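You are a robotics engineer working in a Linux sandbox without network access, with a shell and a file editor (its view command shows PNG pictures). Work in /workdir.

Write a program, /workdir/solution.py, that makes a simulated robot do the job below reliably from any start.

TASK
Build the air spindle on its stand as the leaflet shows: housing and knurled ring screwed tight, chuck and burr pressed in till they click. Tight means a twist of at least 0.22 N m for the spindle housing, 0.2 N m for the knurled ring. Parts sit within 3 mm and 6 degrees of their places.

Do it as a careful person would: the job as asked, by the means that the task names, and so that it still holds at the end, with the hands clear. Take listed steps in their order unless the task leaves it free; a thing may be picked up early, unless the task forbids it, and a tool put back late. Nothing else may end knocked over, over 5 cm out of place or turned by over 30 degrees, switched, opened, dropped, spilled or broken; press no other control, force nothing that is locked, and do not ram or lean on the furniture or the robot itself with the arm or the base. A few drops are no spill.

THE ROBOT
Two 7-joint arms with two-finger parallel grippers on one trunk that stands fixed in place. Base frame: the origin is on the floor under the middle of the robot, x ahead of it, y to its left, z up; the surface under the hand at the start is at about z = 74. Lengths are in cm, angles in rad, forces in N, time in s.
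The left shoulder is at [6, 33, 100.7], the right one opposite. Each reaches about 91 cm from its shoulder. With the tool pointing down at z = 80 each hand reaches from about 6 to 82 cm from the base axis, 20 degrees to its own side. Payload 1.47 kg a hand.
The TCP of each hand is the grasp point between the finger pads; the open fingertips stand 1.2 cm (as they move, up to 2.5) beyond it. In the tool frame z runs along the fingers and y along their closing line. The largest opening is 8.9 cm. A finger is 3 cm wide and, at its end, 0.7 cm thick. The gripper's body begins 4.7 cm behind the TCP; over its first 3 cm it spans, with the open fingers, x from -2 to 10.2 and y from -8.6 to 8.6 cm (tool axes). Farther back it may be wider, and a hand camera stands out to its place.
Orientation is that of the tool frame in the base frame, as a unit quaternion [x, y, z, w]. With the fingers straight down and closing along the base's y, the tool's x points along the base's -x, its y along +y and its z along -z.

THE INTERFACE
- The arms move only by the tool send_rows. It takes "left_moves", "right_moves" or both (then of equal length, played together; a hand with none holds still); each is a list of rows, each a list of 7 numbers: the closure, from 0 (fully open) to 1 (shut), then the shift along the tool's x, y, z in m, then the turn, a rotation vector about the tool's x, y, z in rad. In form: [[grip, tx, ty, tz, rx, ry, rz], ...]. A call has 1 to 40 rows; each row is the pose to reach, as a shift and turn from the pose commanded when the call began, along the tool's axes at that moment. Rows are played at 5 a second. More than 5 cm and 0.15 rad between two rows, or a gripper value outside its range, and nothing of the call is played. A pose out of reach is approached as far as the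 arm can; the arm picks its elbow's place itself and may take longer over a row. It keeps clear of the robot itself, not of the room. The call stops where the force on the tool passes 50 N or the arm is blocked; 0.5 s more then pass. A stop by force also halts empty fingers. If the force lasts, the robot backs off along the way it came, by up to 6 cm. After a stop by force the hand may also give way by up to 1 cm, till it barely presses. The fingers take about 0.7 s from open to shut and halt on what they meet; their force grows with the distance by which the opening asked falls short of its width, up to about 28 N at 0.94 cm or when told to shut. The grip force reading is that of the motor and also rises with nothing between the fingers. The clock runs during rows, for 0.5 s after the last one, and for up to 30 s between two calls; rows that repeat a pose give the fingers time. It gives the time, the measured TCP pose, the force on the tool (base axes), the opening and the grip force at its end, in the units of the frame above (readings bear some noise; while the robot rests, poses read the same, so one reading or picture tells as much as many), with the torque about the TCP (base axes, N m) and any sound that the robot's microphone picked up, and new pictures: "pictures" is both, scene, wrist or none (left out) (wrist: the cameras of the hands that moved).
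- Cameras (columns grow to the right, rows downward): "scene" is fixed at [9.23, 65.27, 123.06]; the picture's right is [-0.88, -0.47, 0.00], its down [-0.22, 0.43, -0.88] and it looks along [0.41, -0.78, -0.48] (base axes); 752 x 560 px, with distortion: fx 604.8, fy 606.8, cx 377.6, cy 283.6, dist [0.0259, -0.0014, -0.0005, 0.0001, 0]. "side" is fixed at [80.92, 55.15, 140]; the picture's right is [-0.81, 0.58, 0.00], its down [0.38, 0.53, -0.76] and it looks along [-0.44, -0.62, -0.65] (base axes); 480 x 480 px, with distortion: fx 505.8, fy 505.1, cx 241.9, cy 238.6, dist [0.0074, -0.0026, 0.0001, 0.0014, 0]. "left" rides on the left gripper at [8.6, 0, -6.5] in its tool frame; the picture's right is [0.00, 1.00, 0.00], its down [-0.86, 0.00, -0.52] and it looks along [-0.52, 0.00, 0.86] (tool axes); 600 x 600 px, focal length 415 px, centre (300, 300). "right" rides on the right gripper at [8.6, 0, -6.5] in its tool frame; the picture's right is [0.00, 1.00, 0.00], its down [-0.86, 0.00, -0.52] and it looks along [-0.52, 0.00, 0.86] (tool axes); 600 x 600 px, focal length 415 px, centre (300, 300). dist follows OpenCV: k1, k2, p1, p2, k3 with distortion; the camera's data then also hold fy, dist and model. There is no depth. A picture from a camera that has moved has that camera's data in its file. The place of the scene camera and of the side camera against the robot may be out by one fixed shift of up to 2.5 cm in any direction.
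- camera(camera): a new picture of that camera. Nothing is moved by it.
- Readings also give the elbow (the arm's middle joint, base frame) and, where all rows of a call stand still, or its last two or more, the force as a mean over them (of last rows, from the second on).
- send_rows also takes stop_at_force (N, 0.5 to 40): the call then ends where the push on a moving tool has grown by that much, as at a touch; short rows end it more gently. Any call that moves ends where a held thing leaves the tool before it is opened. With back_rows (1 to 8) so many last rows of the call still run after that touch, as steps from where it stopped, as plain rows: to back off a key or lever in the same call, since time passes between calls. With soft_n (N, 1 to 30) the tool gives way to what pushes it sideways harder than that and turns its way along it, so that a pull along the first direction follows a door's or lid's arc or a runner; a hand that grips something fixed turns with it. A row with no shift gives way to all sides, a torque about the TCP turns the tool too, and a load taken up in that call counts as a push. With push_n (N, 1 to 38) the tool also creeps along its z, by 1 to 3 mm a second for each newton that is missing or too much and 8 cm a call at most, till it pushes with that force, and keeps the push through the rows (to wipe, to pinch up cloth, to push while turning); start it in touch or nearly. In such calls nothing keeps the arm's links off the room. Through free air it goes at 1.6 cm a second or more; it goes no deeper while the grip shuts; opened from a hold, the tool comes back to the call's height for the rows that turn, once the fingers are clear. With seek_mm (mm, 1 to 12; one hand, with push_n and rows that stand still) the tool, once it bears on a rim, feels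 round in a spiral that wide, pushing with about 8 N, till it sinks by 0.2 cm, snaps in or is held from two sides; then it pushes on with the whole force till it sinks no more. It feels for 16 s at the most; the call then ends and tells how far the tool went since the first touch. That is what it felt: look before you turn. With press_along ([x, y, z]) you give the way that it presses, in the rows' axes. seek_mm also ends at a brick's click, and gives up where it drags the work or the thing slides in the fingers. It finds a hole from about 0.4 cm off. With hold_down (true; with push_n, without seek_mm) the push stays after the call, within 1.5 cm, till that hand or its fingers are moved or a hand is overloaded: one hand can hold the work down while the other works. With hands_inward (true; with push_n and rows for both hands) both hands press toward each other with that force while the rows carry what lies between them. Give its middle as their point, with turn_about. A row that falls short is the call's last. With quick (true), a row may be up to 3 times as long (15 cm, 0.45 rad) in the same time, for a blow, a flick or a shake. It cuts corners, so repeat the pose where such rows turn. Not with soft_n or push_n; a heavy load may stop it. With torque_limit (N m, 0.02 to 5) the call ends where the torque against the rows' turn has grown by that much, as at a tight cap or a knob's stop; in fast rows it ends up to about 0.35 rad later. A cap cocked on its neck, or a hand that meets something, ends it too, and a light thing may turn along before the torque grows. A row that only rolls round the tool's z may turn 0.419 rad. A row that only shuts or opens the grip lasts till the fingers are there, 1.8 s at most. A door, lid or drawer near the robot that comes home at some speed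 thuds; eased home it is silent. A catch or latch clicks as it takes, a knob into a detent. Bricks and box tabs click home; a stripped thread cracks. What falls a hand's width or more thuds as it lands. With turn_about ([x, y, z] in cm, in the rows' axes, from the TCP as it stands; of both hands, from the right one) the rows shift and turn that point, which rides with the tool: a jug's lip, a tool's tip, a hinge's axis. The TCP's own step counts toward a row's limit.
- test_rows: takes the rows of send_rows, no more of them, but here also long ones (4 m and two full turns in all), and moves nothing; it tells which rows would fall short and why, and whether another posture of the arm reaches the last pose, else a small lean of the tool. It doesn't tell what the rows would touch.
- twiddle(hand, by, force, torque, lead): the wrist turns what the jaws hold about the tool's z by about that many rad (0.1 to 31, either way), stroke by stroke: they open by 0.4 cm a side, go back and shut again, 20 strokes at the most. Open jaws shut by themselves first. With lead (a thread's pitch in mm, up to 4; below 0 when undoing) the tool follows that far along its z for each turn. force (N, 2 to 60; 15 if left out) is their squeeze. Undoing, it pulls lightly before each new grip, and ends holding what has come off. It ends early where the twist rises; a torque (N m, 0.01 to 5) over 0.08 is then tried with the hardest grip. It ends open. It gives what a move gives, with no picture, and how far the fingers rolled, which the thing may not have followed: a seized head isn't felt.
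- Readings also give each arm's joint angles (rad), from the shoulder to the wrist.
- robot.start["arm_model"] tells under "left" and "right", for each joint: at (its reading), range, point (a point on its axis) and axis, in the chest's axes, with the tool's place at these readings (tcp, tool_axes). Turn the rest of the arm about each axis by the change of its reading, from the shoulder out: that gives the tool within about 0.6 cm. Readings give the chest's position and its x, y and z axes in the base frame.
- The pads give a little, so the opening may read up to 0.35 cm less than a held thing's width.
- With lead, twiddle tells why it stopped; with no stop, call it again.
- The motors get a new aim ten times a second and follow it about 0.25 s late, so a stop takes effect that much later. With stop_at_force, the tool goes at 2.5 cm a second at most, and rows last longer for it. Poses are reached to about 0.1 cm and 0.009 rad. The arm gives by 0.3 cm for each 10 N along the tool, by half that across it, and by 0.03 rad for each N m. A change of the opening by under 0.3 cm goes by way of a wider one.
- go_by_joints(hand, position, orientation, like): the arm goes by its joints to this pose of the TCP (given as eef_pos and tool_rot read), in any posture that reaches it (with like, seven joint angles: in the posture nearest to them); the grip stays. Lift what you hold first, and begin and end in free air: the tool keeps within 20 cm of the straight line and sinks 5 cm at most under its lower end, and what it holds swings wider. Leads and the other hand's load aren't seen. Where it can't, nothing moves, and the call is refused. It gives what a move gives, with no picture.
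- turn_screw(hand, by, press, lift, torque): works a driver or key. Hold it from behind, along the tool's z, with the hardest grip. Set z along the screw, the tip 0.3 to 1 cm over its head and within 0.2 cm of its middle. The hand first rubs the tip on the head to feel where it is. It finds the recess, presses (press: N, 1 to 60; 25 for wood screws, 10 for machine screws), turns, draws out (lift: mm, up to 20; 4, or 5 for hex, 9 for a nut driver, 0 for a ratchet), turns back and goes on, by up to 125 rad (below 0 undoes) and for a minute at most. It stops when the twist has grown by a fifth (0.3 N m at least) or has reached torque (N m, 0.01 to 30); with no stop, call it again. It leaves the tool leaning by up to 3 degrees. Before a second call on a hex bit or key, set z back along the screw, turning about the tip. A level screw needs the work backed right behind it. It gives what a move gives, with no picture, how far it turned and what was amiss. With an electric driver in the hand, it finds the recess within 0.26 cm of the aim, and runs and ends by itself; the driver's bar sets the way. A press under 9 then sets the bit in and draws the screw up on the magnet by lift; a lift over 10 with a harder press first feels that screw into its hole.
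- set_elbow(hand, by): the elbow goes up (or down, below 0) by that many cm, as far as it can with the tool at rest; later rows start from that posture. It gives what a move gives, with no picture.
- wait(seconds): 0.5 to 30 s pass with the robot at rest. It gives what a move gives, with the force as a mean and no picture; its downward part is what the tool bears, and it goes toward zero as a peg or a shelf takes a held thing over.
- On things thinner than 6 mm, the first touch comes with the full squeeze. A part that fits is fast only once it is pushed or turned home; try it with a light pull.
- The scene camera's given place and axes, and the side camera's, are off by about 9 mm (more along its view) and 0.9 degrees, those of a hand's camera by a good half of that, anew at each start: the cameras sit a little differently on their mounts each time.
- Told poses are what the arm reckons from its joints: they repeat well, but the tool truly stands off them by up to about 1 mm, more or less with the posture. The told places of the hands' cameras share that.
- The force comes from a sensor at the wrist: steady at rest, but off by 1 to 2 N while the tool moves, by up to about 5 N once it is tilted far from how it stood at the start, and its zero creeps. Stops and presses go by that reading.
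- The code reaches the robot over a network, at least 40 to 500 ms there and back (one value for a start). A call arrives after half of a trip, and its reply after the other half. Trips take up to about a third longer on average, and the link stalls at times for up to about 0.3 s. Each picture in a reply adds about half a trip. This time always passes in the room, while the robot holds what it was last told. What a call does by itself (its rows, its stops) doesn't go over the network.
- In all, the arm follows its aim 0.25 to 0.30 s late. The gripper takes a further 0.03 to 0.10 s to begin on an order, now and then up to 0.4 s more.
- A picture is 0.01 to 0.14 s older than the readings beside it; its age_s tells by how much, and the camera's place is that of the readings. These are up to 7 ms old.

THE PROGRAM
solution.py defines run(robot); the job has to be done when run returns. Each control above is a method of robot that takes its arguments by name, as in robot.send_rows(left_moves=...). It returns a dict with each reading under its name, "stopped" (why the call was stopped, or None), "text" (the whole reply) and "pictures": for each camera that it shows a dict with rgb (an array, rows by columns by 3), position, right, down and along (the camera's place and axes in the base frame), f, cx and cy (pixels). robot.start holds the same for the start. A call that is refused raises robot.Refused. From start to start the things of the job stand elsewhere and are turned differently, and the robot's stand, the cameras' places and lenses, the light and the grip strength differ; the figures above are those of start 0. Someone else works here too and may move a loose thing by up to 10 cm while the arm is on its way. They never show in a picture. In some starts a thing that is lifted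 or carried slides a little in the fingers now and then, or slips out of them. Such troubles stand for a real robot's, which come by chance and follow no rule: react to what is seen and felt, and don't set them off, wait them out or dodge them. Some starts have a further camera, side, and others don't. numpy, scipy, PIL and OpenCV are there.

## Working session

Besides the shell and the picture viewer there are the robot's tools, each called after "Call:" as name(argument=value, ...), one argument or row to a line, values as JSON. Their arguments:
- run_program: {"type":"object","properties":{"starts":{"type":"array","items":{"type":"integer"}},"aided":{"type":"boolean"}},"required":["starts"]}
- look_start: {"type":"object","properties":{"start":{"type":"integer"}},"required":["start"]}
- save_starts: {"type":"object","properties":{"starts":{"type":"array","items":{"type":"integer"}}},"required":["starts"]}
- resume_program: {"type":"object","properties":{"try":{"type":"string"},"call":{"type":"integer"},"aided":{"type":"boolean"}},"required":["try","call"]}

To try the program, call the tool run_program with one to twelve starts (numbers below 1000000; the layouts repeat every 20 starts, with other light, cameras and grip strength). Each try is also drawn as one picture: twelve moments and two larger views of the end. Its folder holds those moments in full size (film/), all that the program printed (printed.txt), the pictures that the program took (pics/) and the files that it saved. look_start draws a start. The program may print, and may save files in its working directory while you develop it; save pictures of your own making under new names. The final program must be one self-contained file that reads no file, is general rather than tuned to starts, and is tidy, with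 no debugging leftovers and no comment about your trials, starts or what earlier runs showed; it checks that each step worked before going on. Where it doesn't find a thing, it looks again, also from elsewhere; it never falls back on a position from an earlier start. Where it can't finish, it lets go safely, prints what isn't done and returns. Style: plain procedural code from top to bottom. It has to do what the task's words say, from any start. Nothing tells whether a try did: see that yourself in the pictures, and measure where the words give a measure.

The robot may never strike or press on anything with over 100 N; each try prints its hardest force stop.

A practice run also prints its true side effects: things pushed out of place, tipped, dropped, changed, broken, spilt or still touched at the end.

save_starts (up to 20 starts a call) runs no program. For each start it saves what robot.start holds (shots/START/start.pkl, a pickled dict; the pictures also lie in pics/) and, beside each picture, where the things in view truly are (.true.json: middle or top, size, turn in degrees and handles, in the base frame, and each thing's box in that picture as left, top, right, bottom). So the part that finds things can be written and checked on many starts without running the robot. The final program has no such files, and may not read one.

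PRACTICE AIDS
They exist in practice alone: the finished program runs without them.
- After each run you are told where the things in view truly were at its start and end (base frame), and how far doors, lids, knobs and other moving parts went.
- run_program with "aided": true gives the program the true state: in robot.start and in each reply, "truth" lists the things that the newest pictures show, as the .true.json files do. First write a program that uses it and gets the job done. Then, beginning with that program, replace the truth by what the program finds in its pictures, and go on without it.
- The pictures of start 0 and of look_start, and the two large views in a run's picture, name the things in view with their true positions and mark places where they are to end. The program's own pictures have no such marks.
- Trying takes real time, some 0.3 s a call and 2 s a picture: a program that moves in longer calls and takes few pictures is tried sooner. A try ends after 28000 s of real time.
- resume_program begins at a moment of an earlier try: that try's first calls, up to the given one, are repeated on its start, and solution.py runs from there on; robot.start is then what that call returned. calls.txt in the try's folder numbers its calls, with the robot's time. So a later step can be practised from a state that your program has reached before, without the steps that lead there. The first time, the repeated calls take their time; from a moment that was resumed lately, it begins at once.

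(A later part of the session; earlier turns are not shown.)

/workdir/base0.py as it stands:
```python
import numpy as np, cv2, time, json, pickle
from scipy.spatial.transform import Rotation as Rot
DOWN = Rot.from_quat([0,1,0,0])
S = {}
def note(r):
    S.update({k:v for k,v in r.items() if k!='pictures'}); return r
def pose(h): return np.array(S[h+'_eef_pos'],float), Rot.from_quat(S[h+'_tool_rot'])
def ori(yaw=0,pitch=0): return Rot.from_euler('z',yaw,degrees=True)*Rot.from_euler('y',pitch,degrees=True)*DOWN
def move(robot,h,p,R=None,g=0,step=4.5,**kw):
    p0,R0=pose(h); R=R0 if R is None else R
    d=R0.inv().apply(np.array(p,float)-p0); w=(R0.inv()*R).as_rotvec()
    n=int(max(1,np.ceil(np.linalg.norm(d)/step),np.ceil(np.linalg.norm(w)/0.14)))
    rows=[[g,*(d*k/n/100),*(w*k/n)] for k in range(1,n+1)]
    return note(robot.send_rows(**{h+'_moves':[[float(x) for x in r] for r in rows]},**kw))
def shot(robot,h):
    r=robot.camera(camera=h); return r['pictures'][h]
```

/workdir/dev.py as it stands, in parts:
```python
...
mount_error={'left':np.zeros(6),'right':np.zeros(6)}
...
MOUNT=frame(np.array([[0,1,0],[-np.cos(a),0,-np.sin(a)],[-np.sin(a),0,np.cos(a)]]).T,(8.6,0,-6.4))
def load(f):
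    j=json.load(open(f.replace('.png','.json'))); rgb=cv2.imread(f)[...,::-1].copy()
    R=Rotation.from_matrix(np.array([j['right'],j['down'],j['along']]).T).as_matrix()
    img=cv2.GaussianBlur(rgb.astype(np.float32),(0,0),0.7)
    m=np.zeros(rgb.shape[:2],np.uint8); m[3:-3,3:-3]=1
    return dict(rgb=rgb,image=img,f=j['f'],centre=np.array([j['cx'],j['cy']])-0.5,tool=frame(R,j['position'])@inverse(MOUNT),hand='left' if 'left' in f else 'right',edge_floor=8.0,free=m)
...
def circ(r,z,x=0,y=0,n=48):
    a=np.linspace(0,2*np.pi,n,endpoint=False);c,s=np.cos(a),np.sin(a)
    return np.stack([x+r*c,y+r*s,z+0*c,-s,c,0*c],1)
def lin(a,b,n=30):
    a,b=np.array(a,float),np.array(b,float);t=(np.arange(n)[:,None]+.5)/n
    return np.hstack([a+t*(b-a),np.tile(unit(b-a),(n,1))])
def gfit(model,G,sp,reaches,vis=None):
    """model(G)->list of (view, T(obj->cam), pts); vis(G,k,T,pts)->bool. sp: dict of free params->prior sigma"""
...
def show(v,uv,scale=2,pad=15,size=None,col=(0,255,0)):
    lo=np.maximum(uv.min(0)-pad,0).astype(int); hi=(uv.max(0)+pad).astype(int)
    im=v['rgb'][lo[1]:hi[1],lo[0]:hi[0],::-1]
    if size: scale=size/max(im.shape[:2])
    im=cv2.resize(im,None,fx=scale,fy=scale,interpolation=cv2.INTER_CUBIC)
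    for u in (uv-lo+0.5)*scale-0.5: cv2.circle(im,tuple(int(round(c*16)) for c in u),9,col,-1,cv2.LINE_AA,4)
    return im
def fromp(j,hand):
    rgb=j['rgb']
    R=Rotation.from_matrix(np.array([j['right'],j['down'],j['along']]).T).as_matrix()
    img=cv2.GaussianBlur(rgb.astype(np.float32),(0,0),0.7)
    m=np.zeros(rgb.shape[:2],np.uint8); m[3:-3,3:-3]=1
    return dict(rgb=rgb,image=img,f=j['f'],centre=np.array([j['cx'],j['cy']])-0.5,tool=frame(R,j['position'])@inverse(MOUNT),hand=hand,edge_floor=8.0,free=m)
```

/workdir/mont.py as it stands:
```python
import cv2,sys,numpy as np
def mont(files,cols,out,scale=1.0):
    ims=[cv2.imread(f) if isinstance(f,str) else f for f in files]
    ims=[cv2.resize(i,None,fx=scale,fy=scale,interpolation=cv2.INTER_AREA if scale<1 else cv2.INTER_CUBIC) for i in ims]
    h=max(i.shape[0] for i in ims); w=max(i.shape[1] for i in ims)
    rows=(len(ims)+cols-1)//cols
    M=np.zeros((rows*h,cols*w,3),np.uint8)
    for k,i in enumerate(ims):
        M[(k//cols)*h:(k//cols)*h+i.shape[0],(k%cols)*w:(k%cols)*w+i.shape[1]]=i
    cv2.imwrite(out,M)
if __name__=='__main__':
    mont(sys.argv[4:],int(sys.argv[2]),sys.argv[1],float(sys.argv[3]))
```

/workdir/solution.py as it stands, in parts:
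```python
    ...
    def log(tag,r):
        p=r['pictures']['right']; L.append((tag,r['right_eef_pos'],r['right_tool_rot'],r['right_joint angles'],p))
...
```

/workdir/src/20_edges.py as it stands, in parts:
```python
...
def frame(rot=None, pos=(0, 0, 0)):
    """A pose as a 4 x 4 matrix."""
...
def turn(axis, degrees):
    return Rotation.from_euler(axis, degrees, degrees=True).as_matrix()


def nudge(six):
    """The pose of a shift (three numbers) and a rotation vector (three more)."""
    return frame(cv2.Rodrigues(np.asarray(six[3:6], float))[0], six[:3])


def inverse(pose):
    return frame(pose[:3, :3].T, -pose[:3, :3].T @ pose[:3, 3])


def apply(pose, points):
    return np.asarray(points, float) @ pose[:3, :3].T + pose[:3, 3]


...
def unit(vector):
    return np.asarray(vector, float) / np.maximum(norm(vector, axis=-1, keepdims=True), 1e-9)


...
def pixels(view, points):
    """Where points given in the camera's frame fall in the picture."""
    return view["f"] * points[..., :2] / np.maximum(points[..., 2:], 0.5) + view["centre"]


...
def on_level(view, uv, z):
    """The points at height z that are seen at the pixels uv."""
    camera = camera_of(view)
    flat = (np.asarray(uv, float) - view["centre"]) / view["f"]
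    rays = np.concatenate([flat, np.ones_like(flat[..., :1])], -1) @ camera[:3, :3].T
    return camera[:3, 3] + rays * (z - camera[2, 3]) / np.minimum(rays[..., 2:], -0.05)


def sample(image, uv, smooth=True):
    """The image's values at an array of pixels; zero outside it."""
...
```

View /workdir/v/a.png

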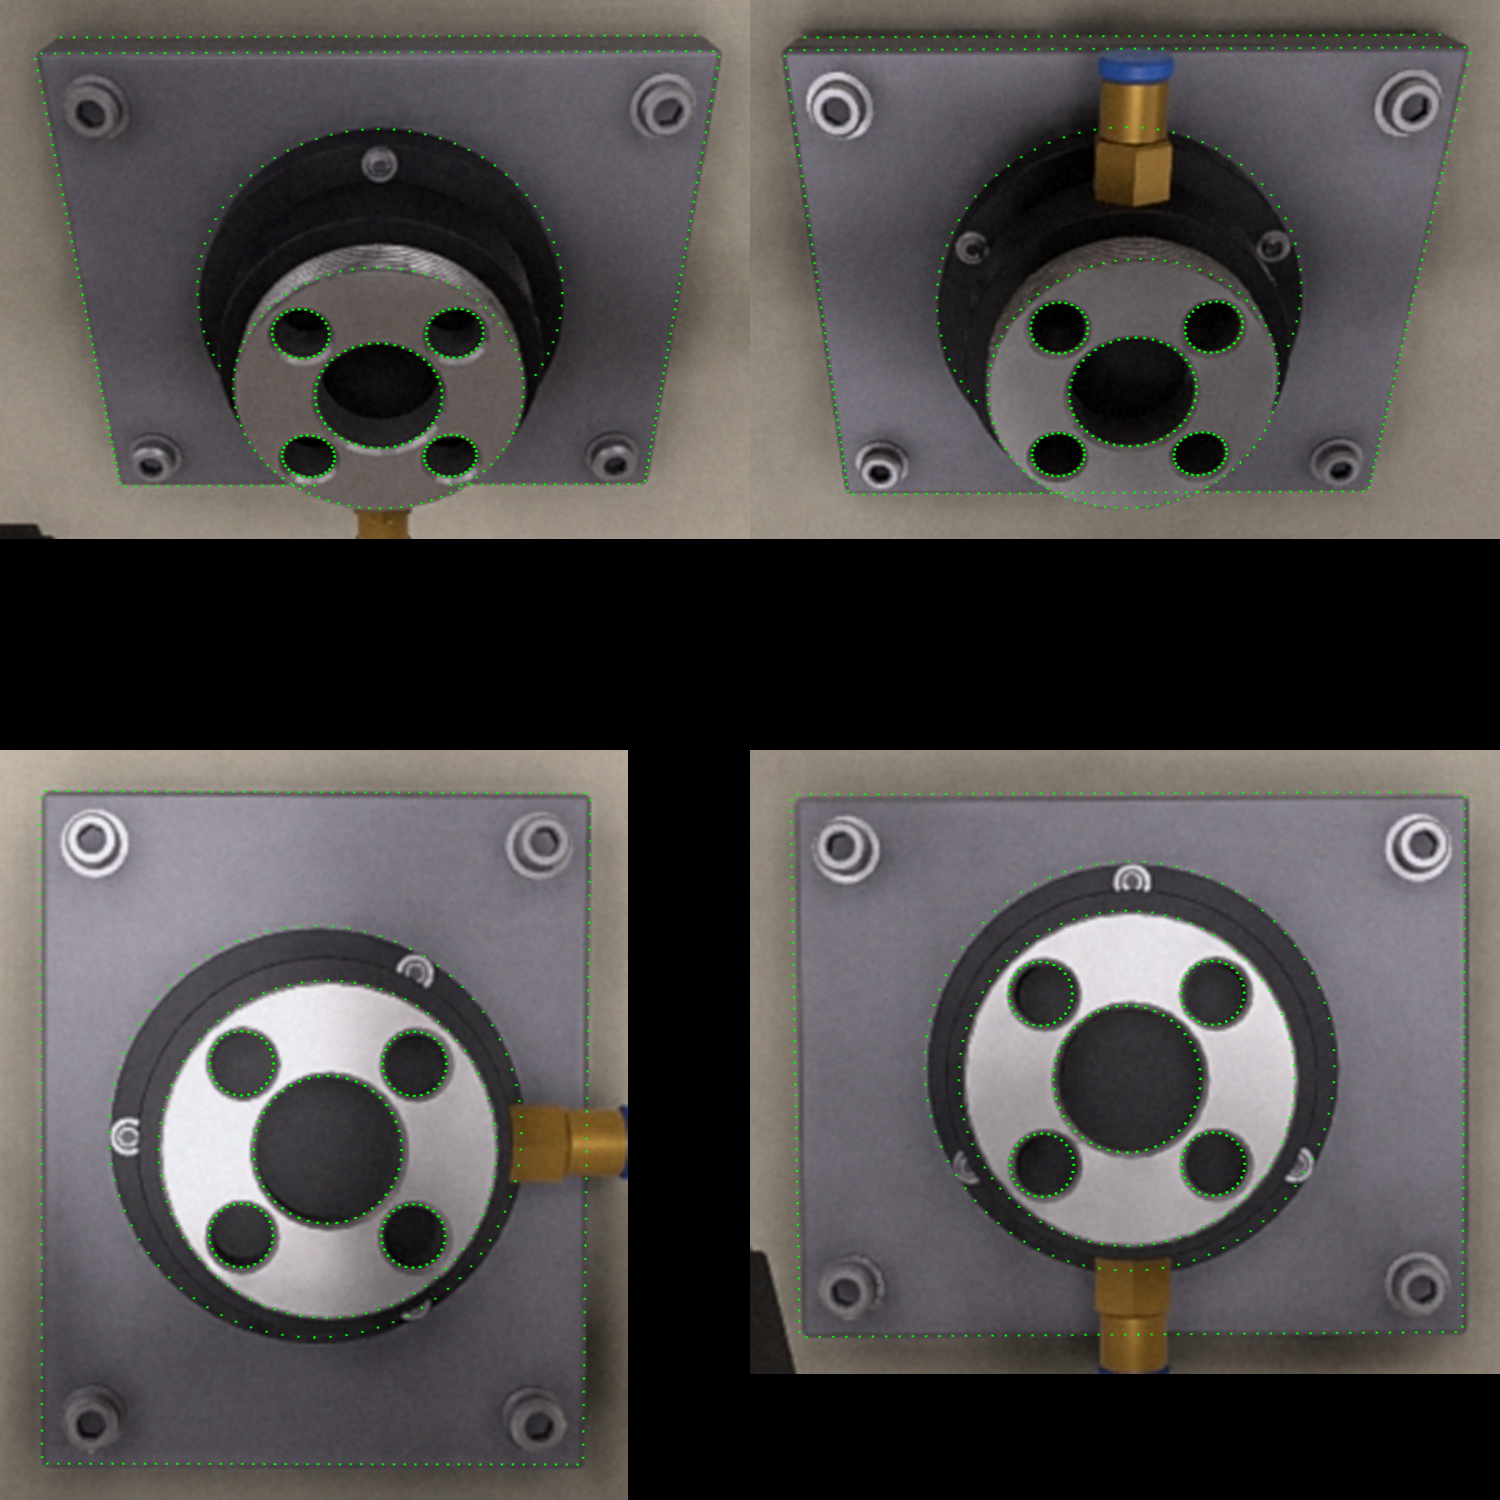

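```bash
cd /workdir; python3 - <<'E'
from dev import *
def g(f,x0,x1): 
    a=cv2.imread(f)[360:600,x0:x1]; return (255*(a/255.)**0.55).astype(np.uint8)
R='runs/003_start0/pics/'
mont([g(R+'003_left.png',0,190),g(R+'008_left.png',70,260),g(R+'012_left.png',200,390)],3,'v/a.png',3)
E
```

```text
(no output)
```

View /workdir/v/a.png

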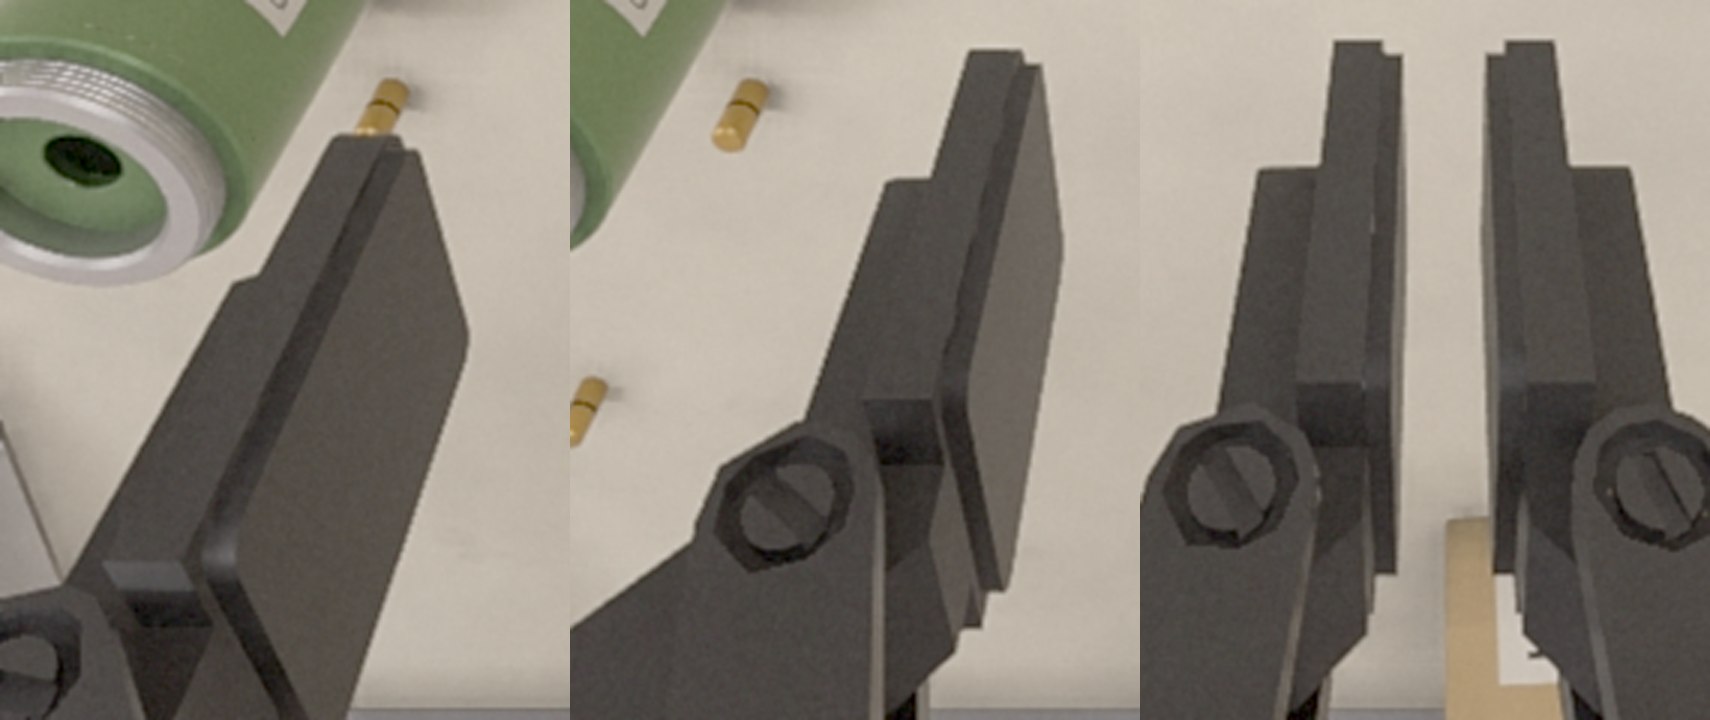

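```bash
cd /workdir; python3 - <<'E'
from dev import *
mount_error['right']=np.array([-.67,.152,-.408,-.014,.005,.003])
l=load('shots/0/pics/000_left.png'); r=load('shots/0/pics/000_right.png')
print(on_level(l,(342,275),74),on_level(l,(346,317),84),on_level(r,(324,285),74),on_level(r,(214,274),76))
j=json.load(open('shots/0/pics/000_scene.json'))
for u,v,z in ((543,260,75),(500,235,75)):
    d=np.array(j['along'])+(u-j['cx'])/j['f']*np.array(j['right'])+(v-j['cy'])/j['f']*np.array(j['down']); print(j['position']+d*(z-j['position'][2])/d[2])
E
cat base0.py > solution.py; cat >> solution.py <<'E'
def rows(h,p,R,g,n=None):
    p0,R0=pose(h)
    d=R0.inv().apply(np.array(p,float)-p0); w=(R0.inv()*R).as_rotvec()
    n=n or int(max(1,np.ceil(np.linalg.norm(d)/4.8),np.ceil(np.linalg.norm(w)/0.145)))
    return [[float(x) for x in [g,*(d*min(k,n)/n/100),*(w*min(k,n)/n)]] for k in range(1,n+3)]
def mv(robot,h,p,R,g,tag=None):
    r=note(robot.send_rows(**{h+'_moves':rows(h,p,R,g)},**({'pictures':'wrist'} if tag else {})))
    if r['stopped']: print(tag,r['stopped'])
    if tag: L.append((tag,h,r[h+'_finger_gap'],r['pictures'][h]))
L=[]
def run(robot):
    note(robot.start); T=robot.start['truth']; T=T['things'] if isinstance(T,dict) else T
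    v=np.array([t['centre'] for t in T if 'vane' in t['name']]).mean(0); st=np.array([v[0]+12,v[1]+20,74])
    for h in ('left','right'): L.append(('start',h,8.88,robot.start['pictures'][h]))
    mv(robot,'right',[32,-42,108],ori(-45),0.9)
    for h,s in (('left',1),('right',-1)):
        for cx,cy,cz in ((-10,28,36),(10,22,36),(-3,5,36)):
            R=ori(s*90,31); mv(robot,h,st+(cx,cy*s,cz)-R.apply([8.6,0,-6.4]),R,0.9,'survey')
        for yaw,g in ((180,0.5),(100,0.0),(20,0.75)):
            mv(robot,h,st+(0,0,11 if yaw==100 else 14),ori(s*yaw),g,'stand')
        if abs(st[0]-45.5)<1 and any(t['tilt'] and 'rotor' in t['name'] for t in T):
            P={t['name']:(t['centre'][0],t['centre'][1],t['foot_top_z'][1]) for t in T[::-1]}
            P.update(housing=(51.5,21.5,84.5),chuck=(56.5,-14,77),burr=(54.5,-25.5,80),ring=(28.5,-29.5,75.5))
            for n,p in P.items():
                if (p[1]>0)!=(s>0): continue
                q=pose(h)[0]; mv(robot,h,(q[0],q[1],92),ori(s*30),0)
                mv(robot,h,(p[0],p[1],92),ori(s*30),0)
                mv(robot,h,(p[0],p[1],p[2]+4),ori(s*30),0,n)
                R=ori(s*30,-25); mv(robot,h,np.array(p)+(0,0,2.5)-R.apply([0,0,5]),R,0,n)
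                mv(robot,h,(p[0],p[1],max(84,p[2]+5)),ori(s*90,10),0)
                R=ori(s*120,31); mv(robot,h,np.array(p)+(0,0,15)-R.apply([8.6,0,-6.4]),R,0,n)
        q=pose(h)[0]; mv(robot,h,(q[0],q[1],96),ori(s*45),0)
        mv(robot,h,[32,s*42,108],ori(s*45),0.9)
    pickle.dump((T,st,L),open('log.pkl','wb'))
E
```

```text
[53.893 21.719 74.   ] [52.364 21.069 84.   ] [ 57.317 -14.246  74.   ] [ 54.856 -25.729  76.   ]
[ 28.081 -33.55   75.   ]
[ 38.184 -40.444  75.   ]
```

Call:
run_program(
  starts=[0,21,23,35],
  aided=true,
)

```text
start 0: the program ran to its end; ended at 227 s after 95 calls; force stops 0; side effects: none; picture: runs/005_start0/film.png
truly, at the start (base frame, cm): float piston middle [45.2, 3.5, 75.0], turned -29.0 degrees; fibre vane middle [33.5, -20.6, 76.7], turned 0.0 degrees; float piston middle [48.7, 7.4, 75.0], turned -120.0 degrees; fibre vane middle [33.5, -24.2, 76.7], turned 0.0 degrees; float piston middle [58.9, 22.2, 75.0], turned 135.0 degrees; fibre vane middle [33.5, -27.8, 76.7], turned 0.0 degrees; float piston middle [71.7, 14.4, 75.0], turned 164.0 degrees; fibre vane middle [33.5, -31.4, 76.7], turned 0.0 degrees; bronze end plate middle [46.1, -21.2, 75.4], turned -127.0 degrees; red end plate middle [27.3, 5.9, 74.5], turned 21.0 degrees; ball bearing middle [35.1, 2.1, 74.4], turned -96.0 degrees; ball bearing middle [57.5, -6.4, 74.4], turned 163.0 degrees; slotted rotor middle [33.2, -7.7, 75.7], turned -21.0 degrees; motor liner middle [28.3, 28.0, 76.3], turned -96.0 degrees; spindle nose middle [47.8, -34.7, 77.3], turned 33.0 degrees; rubber bellows middle [38.8, -41.3, 75.2], turned 72.0 degrees
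truly, at the end (base frame, cm): float piston middle [45.2, 3.5, 75.0], turned -29.0 degrees; fibre vane middle [33.5, -20.6, 76.7], turned 0.0 degrees; float piston middle [48.7, 7.4, 75.0], turned -120.0 degrees; fibre vane middle [33.5, -24.2, 76.7], turned 0.0 degrees; float piston middle [58.9, 22.2, 75.0], turned 135.0 degrees; fibre vane middle [33.5, -27.8, 76.7], turned 0.0 degrees; float piston middle [71.7, 14.4, 75.0], turned 164.0 degrees; fibre vane middle [33.5, -31.4, 76.7], turned 0.0 degrees; bronze end plate middle [46.1, -21.2, 75.4], turned -127.0 degrees; red end plate middle [27.3, 5.9, 74.5], turned 21.0 degrees; ball bearing middle [35.1, 2.1, 74.4], turned -96.0 degrees; ball bearing middle [57.5, -6.4, 74.4], turned 163.0 degrees; slotted rotor middle [33.2, -7.7, 75.7], turned -21.0 degrees; motor liner middle [28.3, 28.0, 76.3], turned -96.0 degrees; spindle nose middle [47.8, -34.7, 77.3], turned 33.0 degrees; rubber bellows middle [38.8, -41.3, 75.2], turned 72.0 degrees

start 21: the program ran to its end; ended at 47 s after 17 calls; force stops 0; side effects: none; picture: runs/005_start21/film.png
truly, at the start (base frame, cm): float piston middle [48.1, 5.4, 76.2], turned -22.0 degrees; fibre vane middle [38.5, -5.6, 76.7], turned 0.0 degrees; float piston middle [57.2, 5.4, 75.0], turned 58.0 degrees; fibre vane middle [38.5, -9.2, 76.7], turned 0.0 degrees; float piston middle [33.6, 14.8, 76.1], turned -38.0 degrees; fibre vane middle [38.5, -12.8, 76.7], turned 0.0 degrees; float piston middle [31.5, 31.9, 75.0], turned 168.0 degrees; fibre vane middle [38.5, -16.4, 76.7], turned 0.0 degrees; bronze end plate middle [60.6, 36.6, 75.4], turned 39.0 degrees; red end plate middle [35.1, 13.9, 74.5], turned 81.0 degrees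; ball bearing middle [61.3, 27.5, 74.4], turned -54.0 degrees; ball bearing middle [45.3, 25.1, 74.4], turned 66.0 degrees; slotted rotor middle [53.3, -28.1, 77.7], turned -112.0 degrees; motor liner middle [63.0, 8.4, 76.3], turned -46.0 degrees; spindle nose middle [57.9, -21.0, 77.3], turned -138.0 degrees; rubber bellows middle [46.2, -18.3, 75.2], turned -31.0 degrees
truly, at the end (base frame, cm): float piston middle [48.1, 5.4, 76.2], turned -22.0 degrees; fibre vane middle [38.5, -5.6, 76.7], turned 0.0 degrees; float piston middle [57.2, 5.4, 75.0], turned 58.0 degrees; fibre vane middle [38.5, -9.2, 76.7], turned 0.0 degrees; float piston middle [33.6, 14.8, 76.1], turned -38.0 degrees; fibre vane middle [38.5, -12.8, 76.7], turned 0.0 degrees; float piston middle [31.5, 31.9, 75.0], turned 168.0 degrees; fibre vane middle [38.5, -16.4, 76.7], turned 0.0 degrees; bronze end plate middle [60.6, 36.6, 75.4], turned 39.0 degrees; red end plate middle [35.1, 13.9, 74.5], turned 81.0 degrees; ball bearing middle [61.3, 27.5, 74.4], turned -54.0 degrees; ball bearing middle [45.3, 25.1, 74.4], turned 66.0 degrees; slotted rotor middle [53.3, -28.1, 77.7], turned -112.0 degrees; motor liner middle [63.0, 8.4, 76.3], turned -46.0 degrees; spindle nose middle [57.9, -21.0, 77.3], turned -138.0 degrees; rubber bellows middle [46.2, -18.3, 75.2], turned -31.0 degrees

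start 23: the program ran to its end; ended at 53 s after 17 calls; force stops 0; side effects: none; picture: runs/005_start23/film.png
truly, at the start (base frame, cm): float piston middle [73.8, 7.2, 75.0], turned -63.0 degrees; fibre vane middle [43.5, -20.6, 76.7], turned 0.0 degrees; float piston middle [49.2, -3.7, 74.4], turned -116.0 degrees; fibre vane middle [43.5, -24.2, 76.7], turned 0.0 degrees; float piston middle [46.3, -21.8, 75.0], turned 46.0 degrees; fibre vane middle [43.5, -27.8, 76.7], turned 0.0 degrees; float piston middle [49.2, 14.6, 75.0], turned 174.0 degrees; fibre vane middle [43.5, -31.4, 76.7], turned 0.0 degrees; bronze end plate middle [39.0, -1.4, 75.4], turned -131.0 degrees; red end plate middle [59.8, 5.2, 74.5], turned -5.0 degrees; ball bearing middle [52.4, 6.7, 74.4], turned -110.0 degrees; ball bearing middle [72.2, 15.0, 74.4], turned -86.0 degrees; slotted rotor middle [36.5, -24.5, 77.7], turned 126.0 degrees; motor liner middle [58.5, 18.8, 76.3], turned -94.0 degrees; spindle nose middle [58.6, -19.7, 77.3], turned 108.0 degrees; rubber bellows middle [43.0, -43.1, 75.2], turned 159.0 degrees
truly, at the end (base frame, cm): float piston middle [73.8, 7.2, 75.0], turned -63.0 degrees; fibre vane middle [43.5, -20.6, 76.7], turned 0.0 degrees; float piston middle [49.2, -3.7, 74.4], turned -116.0 degrees; fibre vane middle [43.5, -24.2, 76.7], turned 0.0 degrees; float piston middle [46.3, -21.8, 75.0], turned 46.0 degrees; fibre vane middle [43.5, -27.8, 76.7], turned 0.0 degrees; float piston middle [49.2, 14.6, 75.0], turned 174.0 degrees; fibre vane middle [43.5, -31.4, 76.7], turned 0.0 degrees; bronze end plate middle [39.0, -1.4, 75.4], turned -131.0 degrees; red end plate middle [59.8, 5.2, 74.5], turned -5.0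 degrees; ball bearing middle [52.4, 6.7, 74.4], turned -110.0 degrees; ball bearing middle [72.2, 15.0, 74.4], turned -86.0 degrees; slotted rotor middle [36.5, -24.5, 77.7], turned 126.0 degrees; motor liner middle [58.5, 18.8, 76.3], turned -94.0 degrees; spindle nose middle [58.6, -19.7, 77.3], turned 108.0 degrees; rubber bellows middle [43.0, -43.1, 75.2], turned 159.0 degrees

start 35: the program ran to its end; ended at 50 s after 17 calls; force stops 0; side effects: none; picture: runs/005_start35/film.png
truly, at the start (base frame, cm): float piston middle [57.6, 24.2, 75.0], turned -131.0 degrees; fibre vane middle [53.5, -20.6, 76.7], turned 0.0 degrees; float piston middle [60.0, -16.1, 75.0], turned 56.0 degrees; fibre vane middle [53.5, -24.2, 76.7], turned 0.0 degrees; float piston middle [76.1, 7.9, 75.0], turned -27.0 degrees; fibre vane middle [53.5, -27.8, 76.7], turned 0.0 degrees; float piston middle [79.8, 5.9, 75.0], turned 18.0 degrees; fibre vane middle [53.5, -31.4, 76.7], turned 0.0 degrees; bronze end plate middle [77.0, -5.1, 75.4], turned -168.0 degrees; red end plate middle [51.9, -41.2, 74.5], turned -165.0 degrees; ball bearing middle [61.1, 5.1, 74.4], turned -46.0 degrees; ball bearing middle [74.0, 13.3, 74.4], turned -92.0 degrees; slotted rotor middle [62.3, -22.0, 77.7], turned 131.0 degrees; motor liner middle [51.6, 1.9, 76.3], turned 150.0 degrees; spindle nose middle [81.3, -30.3, 77.3], turned 33.0 degrees; rubber bellows middle [72.7, -33.7, 75.2], turned 151.0 degrees
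truly, at the end (base frame, cm): float piston middle [57.6, 24.2, 75.0], turned -131.0 degrees; fibre vane middle [53.5, -20.6, 76.7], turned 0.0 degrees; float piston middle [60.0, -16.1, 75.0], turned 56.0 degrees; fibre vane middle [53.5, -24.2, 76.7], turned 0.0 degrees; float piston middle [76.1, 7.9, 75.0], turned -27.0 degrees; fibre vane middle [53.5, -27.8, 76.7], turned 0.0 degrees; float piston middle [79.8, 5.9, 75.0], turned 18.0 degrees; fibre vane middle [53.5, -31.4, 76.7], turned 0.0 degrees; bronze end plate middle [77.0, -5.1, 75.4], turned -168.0 degrees; red end plate middle [51.9, -41.2, 74.5], turned -165.0 degrees; ball bearing middle [61.1, 5.1, 74.4], turned -46.0 degrees; ball bearing middle [74.0, 13.3, 74.4], turned -92.0 degrees; slotted rotor middle [62.3, -22.0, 77.7], turned 131.0 degrees; motor liner middle [51.6, 1.9, 76.3], turned 150.0 degrees; spindle nose middle [81.3, -30.3, 77.3], turned 33.0 degrees; rubber bellows middle [72.7, -33.7, 75.2], turned 151.0 degrees
```

```bash
cd /workdir; ls -la --time-style=full-iso runs/00[5-8]*/{solution.py,printed.txt,log.pkl} | awk '{print $7,$9}'
```

```text
14:32:22.679401497 runs/005_start0/log.pkl
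14:28:46.690090346 runs/005_start0/printed.txt
14:28:46.130596512 runs/005_start0/solution.py
14:29:49.807408362 runs/005_start21/log.pkl
14:28:52.779559836 runs/005_start21/printed.txt
14:28:52.251837349 runs/005_start21/solution.py
14:29:58.447407974 runs/005_start23/log.pkl
14:28:54.634873199 runs/005_start23/printed.txt
14:28:54.054621494 runs/005_start23/solution.py
14:29:50.471408332 runs/005_start35/log.pkl
14:28:50.099411044 runs/005_start35/printed.txt
14:28:49.528152441 runs/005_start35/solution.py
```

```bash
cd /workdir
python3 - <<'E'
from dev import *
T,st,L=pickle.load(open('runs/005_start0/log.pkl','rb'))
ims=[];k=0
for tag,h,g,p in L:
    if tag in('start','survey','stand'): continue
    im=p['rgb'][::-1,::-1,::-1]; k+=1
    if k%3==1: continue
    c=(300,330) if k%3==2 else (300,300); r=130 if k%3==2 else 100
    if tag=='housing' or 'nose' in tag or tag=='ring': r+=70
    im=cv2.resize(im[c[1]-r:c[1]+r,c[0]-r:c[0]+r],(300,300),interpolation=cv2.INTER_CUBIC); im=(255*(im/255.)**.75).astype(np.uint8); ims.append(im)
mont(ims,6,'v/a.png')
E
```

```text
(no output)
```

View /workdir/v/a.png

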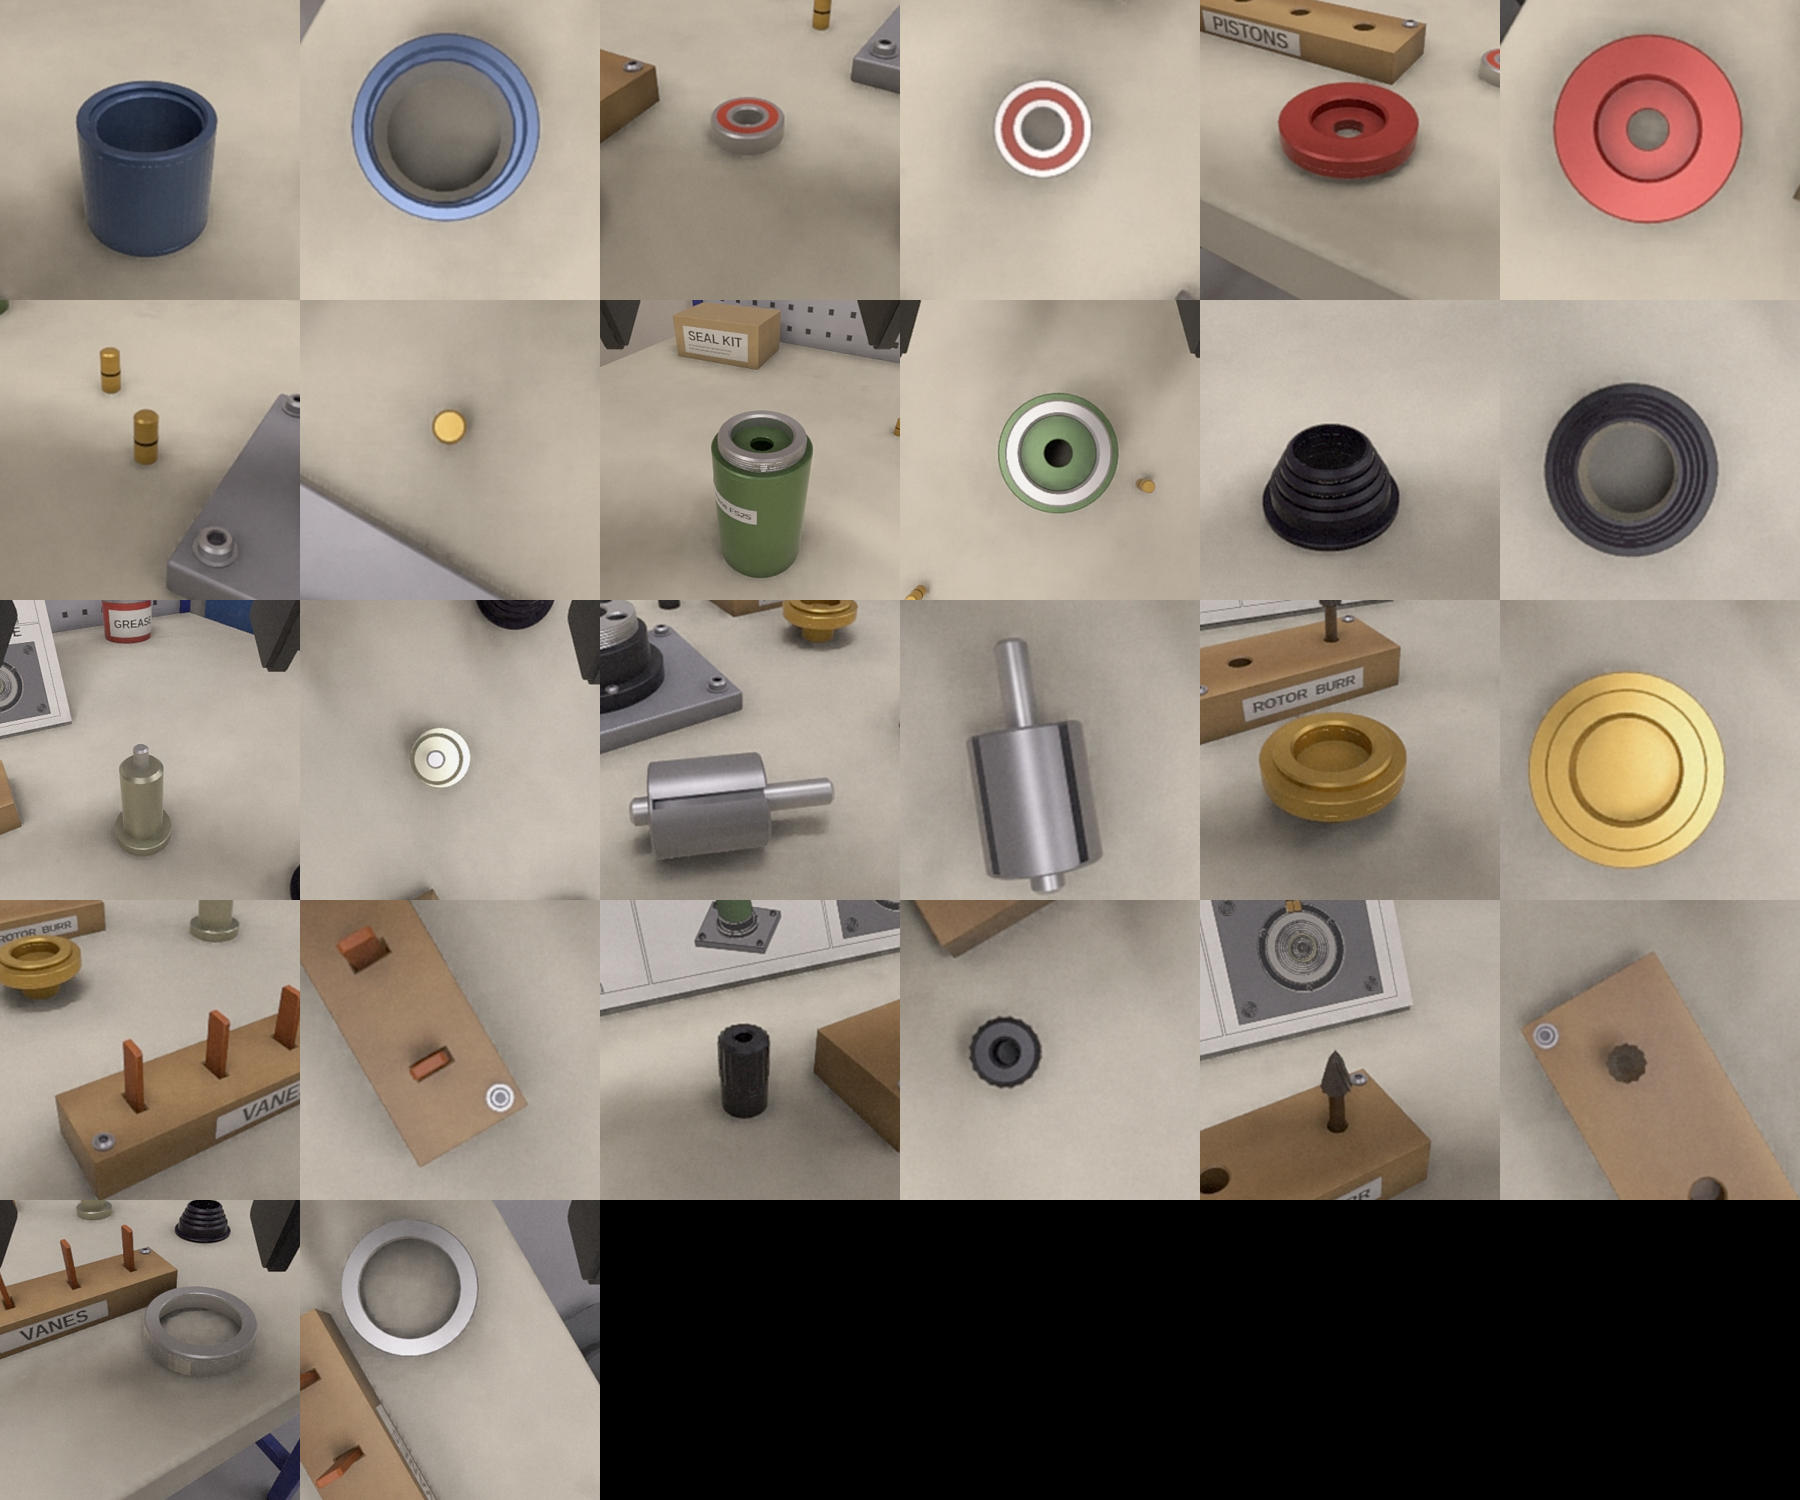

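```bash
cd /workdir; cat > t4.py <<'E'
from dev import *
def tipz(g): return -3.0+np.sqrt(5.5**2-(g/2-0.9)**2)
def fing(G,g):
    t=tipz(g); o=[]
    for s in (1,-1):
        y=lambda d:s*(g/2+d)
        o+=[lin((1.55,y(.27),t-G['za']),(1.55,y(.62),t-G['za']),14),
            lin((1.15,y(G['yb']),t-G['zb']),(-1.15,y(G['yb']),t-G['zb']),25),
            lin((-G['xc'],y(G['yb']),t-.45),(-G['xc'],y(G['yb']),t-2.9),25),
            lin((G['xd'],y(G['yd']),t-.4),(G['xd'],y(G['yd']),t-1.4),14),
            lin((G['xe'],y(G['ye']),t-1.6),(G['xe'],y(G['ye']),t-3.2),18)]
    return np.vstack(o)
def stand(G):
    o=[circ(G['rc'],G['top']),circ(G['ro'],G['to'],n=60),circ(G['rb'],G['zb2'],n=60)]
    for a in np.radians([45,135,225,315]):
        o+=[circ(G['rh'],G['top'],G['bc']*np.cos(a),G['bc']*np.sin(a),n=24)]
    for z in (G['pz'],):
        c=[(G['px']*a,G['py']*b,z) for a,b in ((1,1),(-1,1),(-1,-1),(1,-1))]
        o+=[lin(c[k-1],c[k],40) for k in range(4)]
    return np.vstack(o)
def vis(G,k,T,p):
    if len(p)<200: return np.ones(len(p),bool)
    eye=np.linalg.inv(T)[:3,3]; d=unit(eye-p[:,:3]); q=p[:,None,:3]+d[:,None]*np.geomspace(.1,8,30)[:,None]
    r=np.hypot(q[...,0],q[...,1]); z=q[...,2]
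    h=((r<2.9)&(z<3.8))|((r<2.5)&(z<4.6))
    return ~h.any(1)
G=dict(top=4.85,to=4.85,rc=1.098,rh=0.475,bc=1.81,ro=2.5,px=4.97,py=6.13,pz=1.2,rb=3.69,zb2=1.58,za=.05,yb=0,zb=.1,xc=1.5,xd=1.6,yd=.7,xe=.9,ye=1.2,fs=0)
geo=list(G)
D={}
for s in (0,21,23,35):
    T,st,L=pickle.load(open(f'runs/005_start{s}/log.pkl','rb'))
    for h in ('right','left'):
        k=f'{s}{h[0]}'; D[k]=[(tag,g,fromp(p,h)) for tag,hh,g,p in L if hh==h and tag in('stand','survey')][2:]
        G.update({k+'m%d'%i:0 for i in range(6)}); G.update({k+'X':st[0],k+'Y':st[1],k+'Z':74,k+'w':0})
def mk(keys,what):
  def model(G):
    o=[];K=np.diag([1+G['fs'],1+G['fs'],1,1]); sp=stand(G)
    for k in keys:
        M=K@inverse(MOUNT@nudge([G[k+'m%d'%i] for i in range(6)]))
        for tag,g,v in D[k]:
            if 'f' in what: o.append((v,M,fing(G,g)))
            if 's' in what: o.append((v,M@inverse(v['tool'])@frame(turn('z',G[k+'w']),[G[k+a] for a in 'XYZ']),sp))
    return o
  return model
if __name__=='__main__':
  G.update(zip(['0rm%d'%i for i in range(6)],[-.67,.152,-.408,-.014,.005,.003]))
  G,U=gfit(mk(['0r'],'f'),G,{k:.2 for k in 'za yb zb xc xd yd xe ye'.split()},(8,6,4,3,2,2),vis)
  for k in D:
    sh=np.mgrid[-1.35:1.36:.15,-1.35:1.36:.15,-1.35:1.36:.15].reshape(3,-1).T; sc=0
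    for tag,g,v in D[k]:
        p=fing(G,g); c=apply(inverse(MOUNT),p[:,:3]); uv=pixels(v,c); n=unit(pixels(v,apply(inverse(MOUNT),p[:,:3]+.01*p[:,3:]))-uv)[:,::-1]*(1,-1)
        q=pixels(v,c[None]-sh[:,None]); gr=np.minimum(v['image'].mean(2),90); sc=sc+abs(sample(gr,q+4*n)-sample(gr,q-4*n)).mean(1)
    G.update(zip([k+'m%d'%i for i in range(3)],sh[sc.argmax()]))
    sp={k+'m%d'%i:(1 if i<3 else .01) for i in range(6)}
    G,U=gfit(mk([k],'f'),G,sp,(8,5,3,2,2),vis)
    G,U=gfit(mk([k],'fs'),G,{**sp,k+'X':1,k+'Y':1,k+'Z':.1,k+'w':1},(8,5,4,3,2,2),vis)
  sp={k:(.3 if k!='fs' else .01) for k in G}
  G,U=gfit(mk(list(D),'fs'),G,sp,(3,2,2,2),vis)
  pickle.dump(G,open('v/G.pkl','wb'))
  mont([show(*u,size=750) for u in U[0:8:2]],2,'v/a.png')
E
python3 t4.py
```

```text
share 0.93 rms 0.24 za=0.126 yb=0.010 zb=0.138 xc=1.381 xd=1.687 yd=0.683 xe=0.888 ye=1.383
share 0.93 rms 0.21 0rm0=-0.650 0rm1=0.171 0rm2=-0.420 0rm3=-0.012 0rm4=0.003 0rm5=0.002
share 0.87 rms 0.38 0rm0=-0.658 0rm1=0.185 0rm2=-0.423 0rm3=-0.011 0rm4=0.003 0rm5=0.002 0rX=45.472 0rY=-5.982 0rZ=73.945 0rw=0.153
share 1.00 rms 0.19 0lm0=-0.041 0lm1=-0.754 0lm2=-1.251 0lm3=-0.006 0lm4=0.000 0lm5=0.001
share 0.88 rms 0.38 0lm0=-0.036 0lm1=-0.706 0lm2=-1.270 0lm3=-0.002 0lm4=-0.000 0lm5=0.001 0lX=45.506 0lY=-6.002 0lZ=73.949 0lw=-0.025
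share 0.97 rms 0.32 21rm0=-0.135 21rm1=0.438 21rm2=-0.272 21rm3=-0.010 21rm4=0.001 21rm5=-0.003
share 0.87 rms 0.42 21rm0=-0.142 21rm1=0.426 21rm2=-0.261 21rm3=-0.012 21rm4=0.002 21rm5=-0.004 21rX=50.436 21rY=8.907 21rZ=73.901 21rw=0.108
share 0.99 rms 0.27 21lm0=-0.407 21lm1=0.400 21lm2=0.710 21lm3=-0.007 21lm4=-0.009 21lm5=-0.004
share 0.87 rms 0.39 21lm0=-0.398 21lm1=0.416 21lm2=0.702 21lm3=-0.005 21lm4=-0.010 21lm5=-0.004 21lX=50.329 21lY=9.010 21lZ=73.894 21lw=-0.002
share 0.99 rms 0.28 23rm0=0.062 23rm1=0.224 23rm2=-0.244 23rm3=-0.010 23rm4=0.004 23rm5=-0.001
share 0.87 rms 0.39 23rm0=0.054 23rm1=0.239 23rm2=-0.247 23rm3=-0.009 23rm4=0.005 23rm5=-0.000 23rX=55.544 23rY=-5.990 23rZ=73.950 23rw=0.096
share 1.00 rms 0.32 23lm0=0.171 23lm1=-0.234 23lm2=0.235 23lm3=-0.008 23lm4=-0.007 23lm5=0.003
share 0.83 rms 0.41 23lm0=0.179 23lm1=-0.242 23lm2=0.239 23lm3=-0.009 23lm4=-0.008 23lm5=0.003 23lX=55.626 23lY=-5.937 23lZ=73.980 23lw=0.064
share 0.97 rms 0.40 35rm0=-0.093 35rm1=-0.268 35rm2=0.521 35rm3=-0.011 35rm4=-0.009 35rm5=-0.006
share 0.85 rms 0.48 35rm0=-0.106 35rm1=-0.298 35rm2=0.536 35rm3=-0.014 35rm4=-0.008 35rm5=-0.005 35rX=65.542 35rY=-6.035 35rZ=73.969 35rw=-0.275
share 0.93 rms 0.36 35lm0=-0.178 35lm1=-0.434 35lm2=0.222 35lm3=-0.002 35lm4=0.002 35lm5=0.003
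share 0.85 rms 0.43 35lm0=-0.147 35lm1=-0.436 35lm2=0.220 35lm3=-0.002 35lm4=-0.001 35lm5=0.004 35lX=65.519 35lY=-5.920 35lZ=73.904 35lw=-0.190
share 0.90 rms 0.39 top=4.785 to=4.852 rc=1.099 rh=0.474 bc=1.816 ro=2.495 px=4.956 py=6.169 pz=1.151 rb=3.670 zb2=1.508 za=0.001 yb=0.011 zb=0.000 xc=1.397 xd=1.661 yd=0.690 xe=0.858 ye=1.390 fs=-0.005 0rm0=-0.652 0rm1=0.096 0rm2=-0.235 0rm3=-0.014 0rm4=0.003 0rm5=0.001 0rX=45.468 0rY=-5.977 0rZ=73.919 0rw=0.090 0lm0=-0.043 0lm1=-0.801 0lm2=-1.071 0lm3=-0.004 0lm4=0.000 0lm5=0.001 0lX=45.505 0lY=-6.005 0lZ=73.927 0lw=0.042 21rm0=-0.132 21rm1=0.335 21rm2=-0.070 21rm3=-0.014 21rm4=0.001 21rm5=-0.004 21rX=50.432 21rY=8.915 21rZ=73.876 21rw=0.082 21lm0=-0.412 21lm1=0.329 21lm2=0.891 21lm3=-0.008 21lm4=-0.009 21lm5=-0.004 21lX=50.325 21lY=9.004 21lZ=73.865 21lw=-0.033 23rm0=0.055 23rm1=0.151 23rm2=-0.054 23rm3=-0.011 23rm4=0.005 23rm5=-0.001 23rX=55.544 23rY=-5.981 23rZ=73.926 23rw=0.000 23lm0=0.178 23lm1=-0.327 23lm2=0.431 23lm3=-0.012 23lm4=-0.008 23lm5=0.003 23lX=55.628 23lY=-5.947 23lZ=73.962 23lw=0.151 35rm0=-0.118 35rm1=-0.385 35rm2=0.723 35rm3=-0.017 35rm4=-0.007 35rm5=-0.006 35rX=65.546 35rY=-6.024 35rZ=73.947 35rw=-0.190 35lm0=-0.160 35lm1=-0.525 35lm2=0.414 35lm3=-0.005 35lm4=0.000 35lm5=0.004 35lX=65.517 35lY=-5.927 35lZ=73.885 35lw=-0.095
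```

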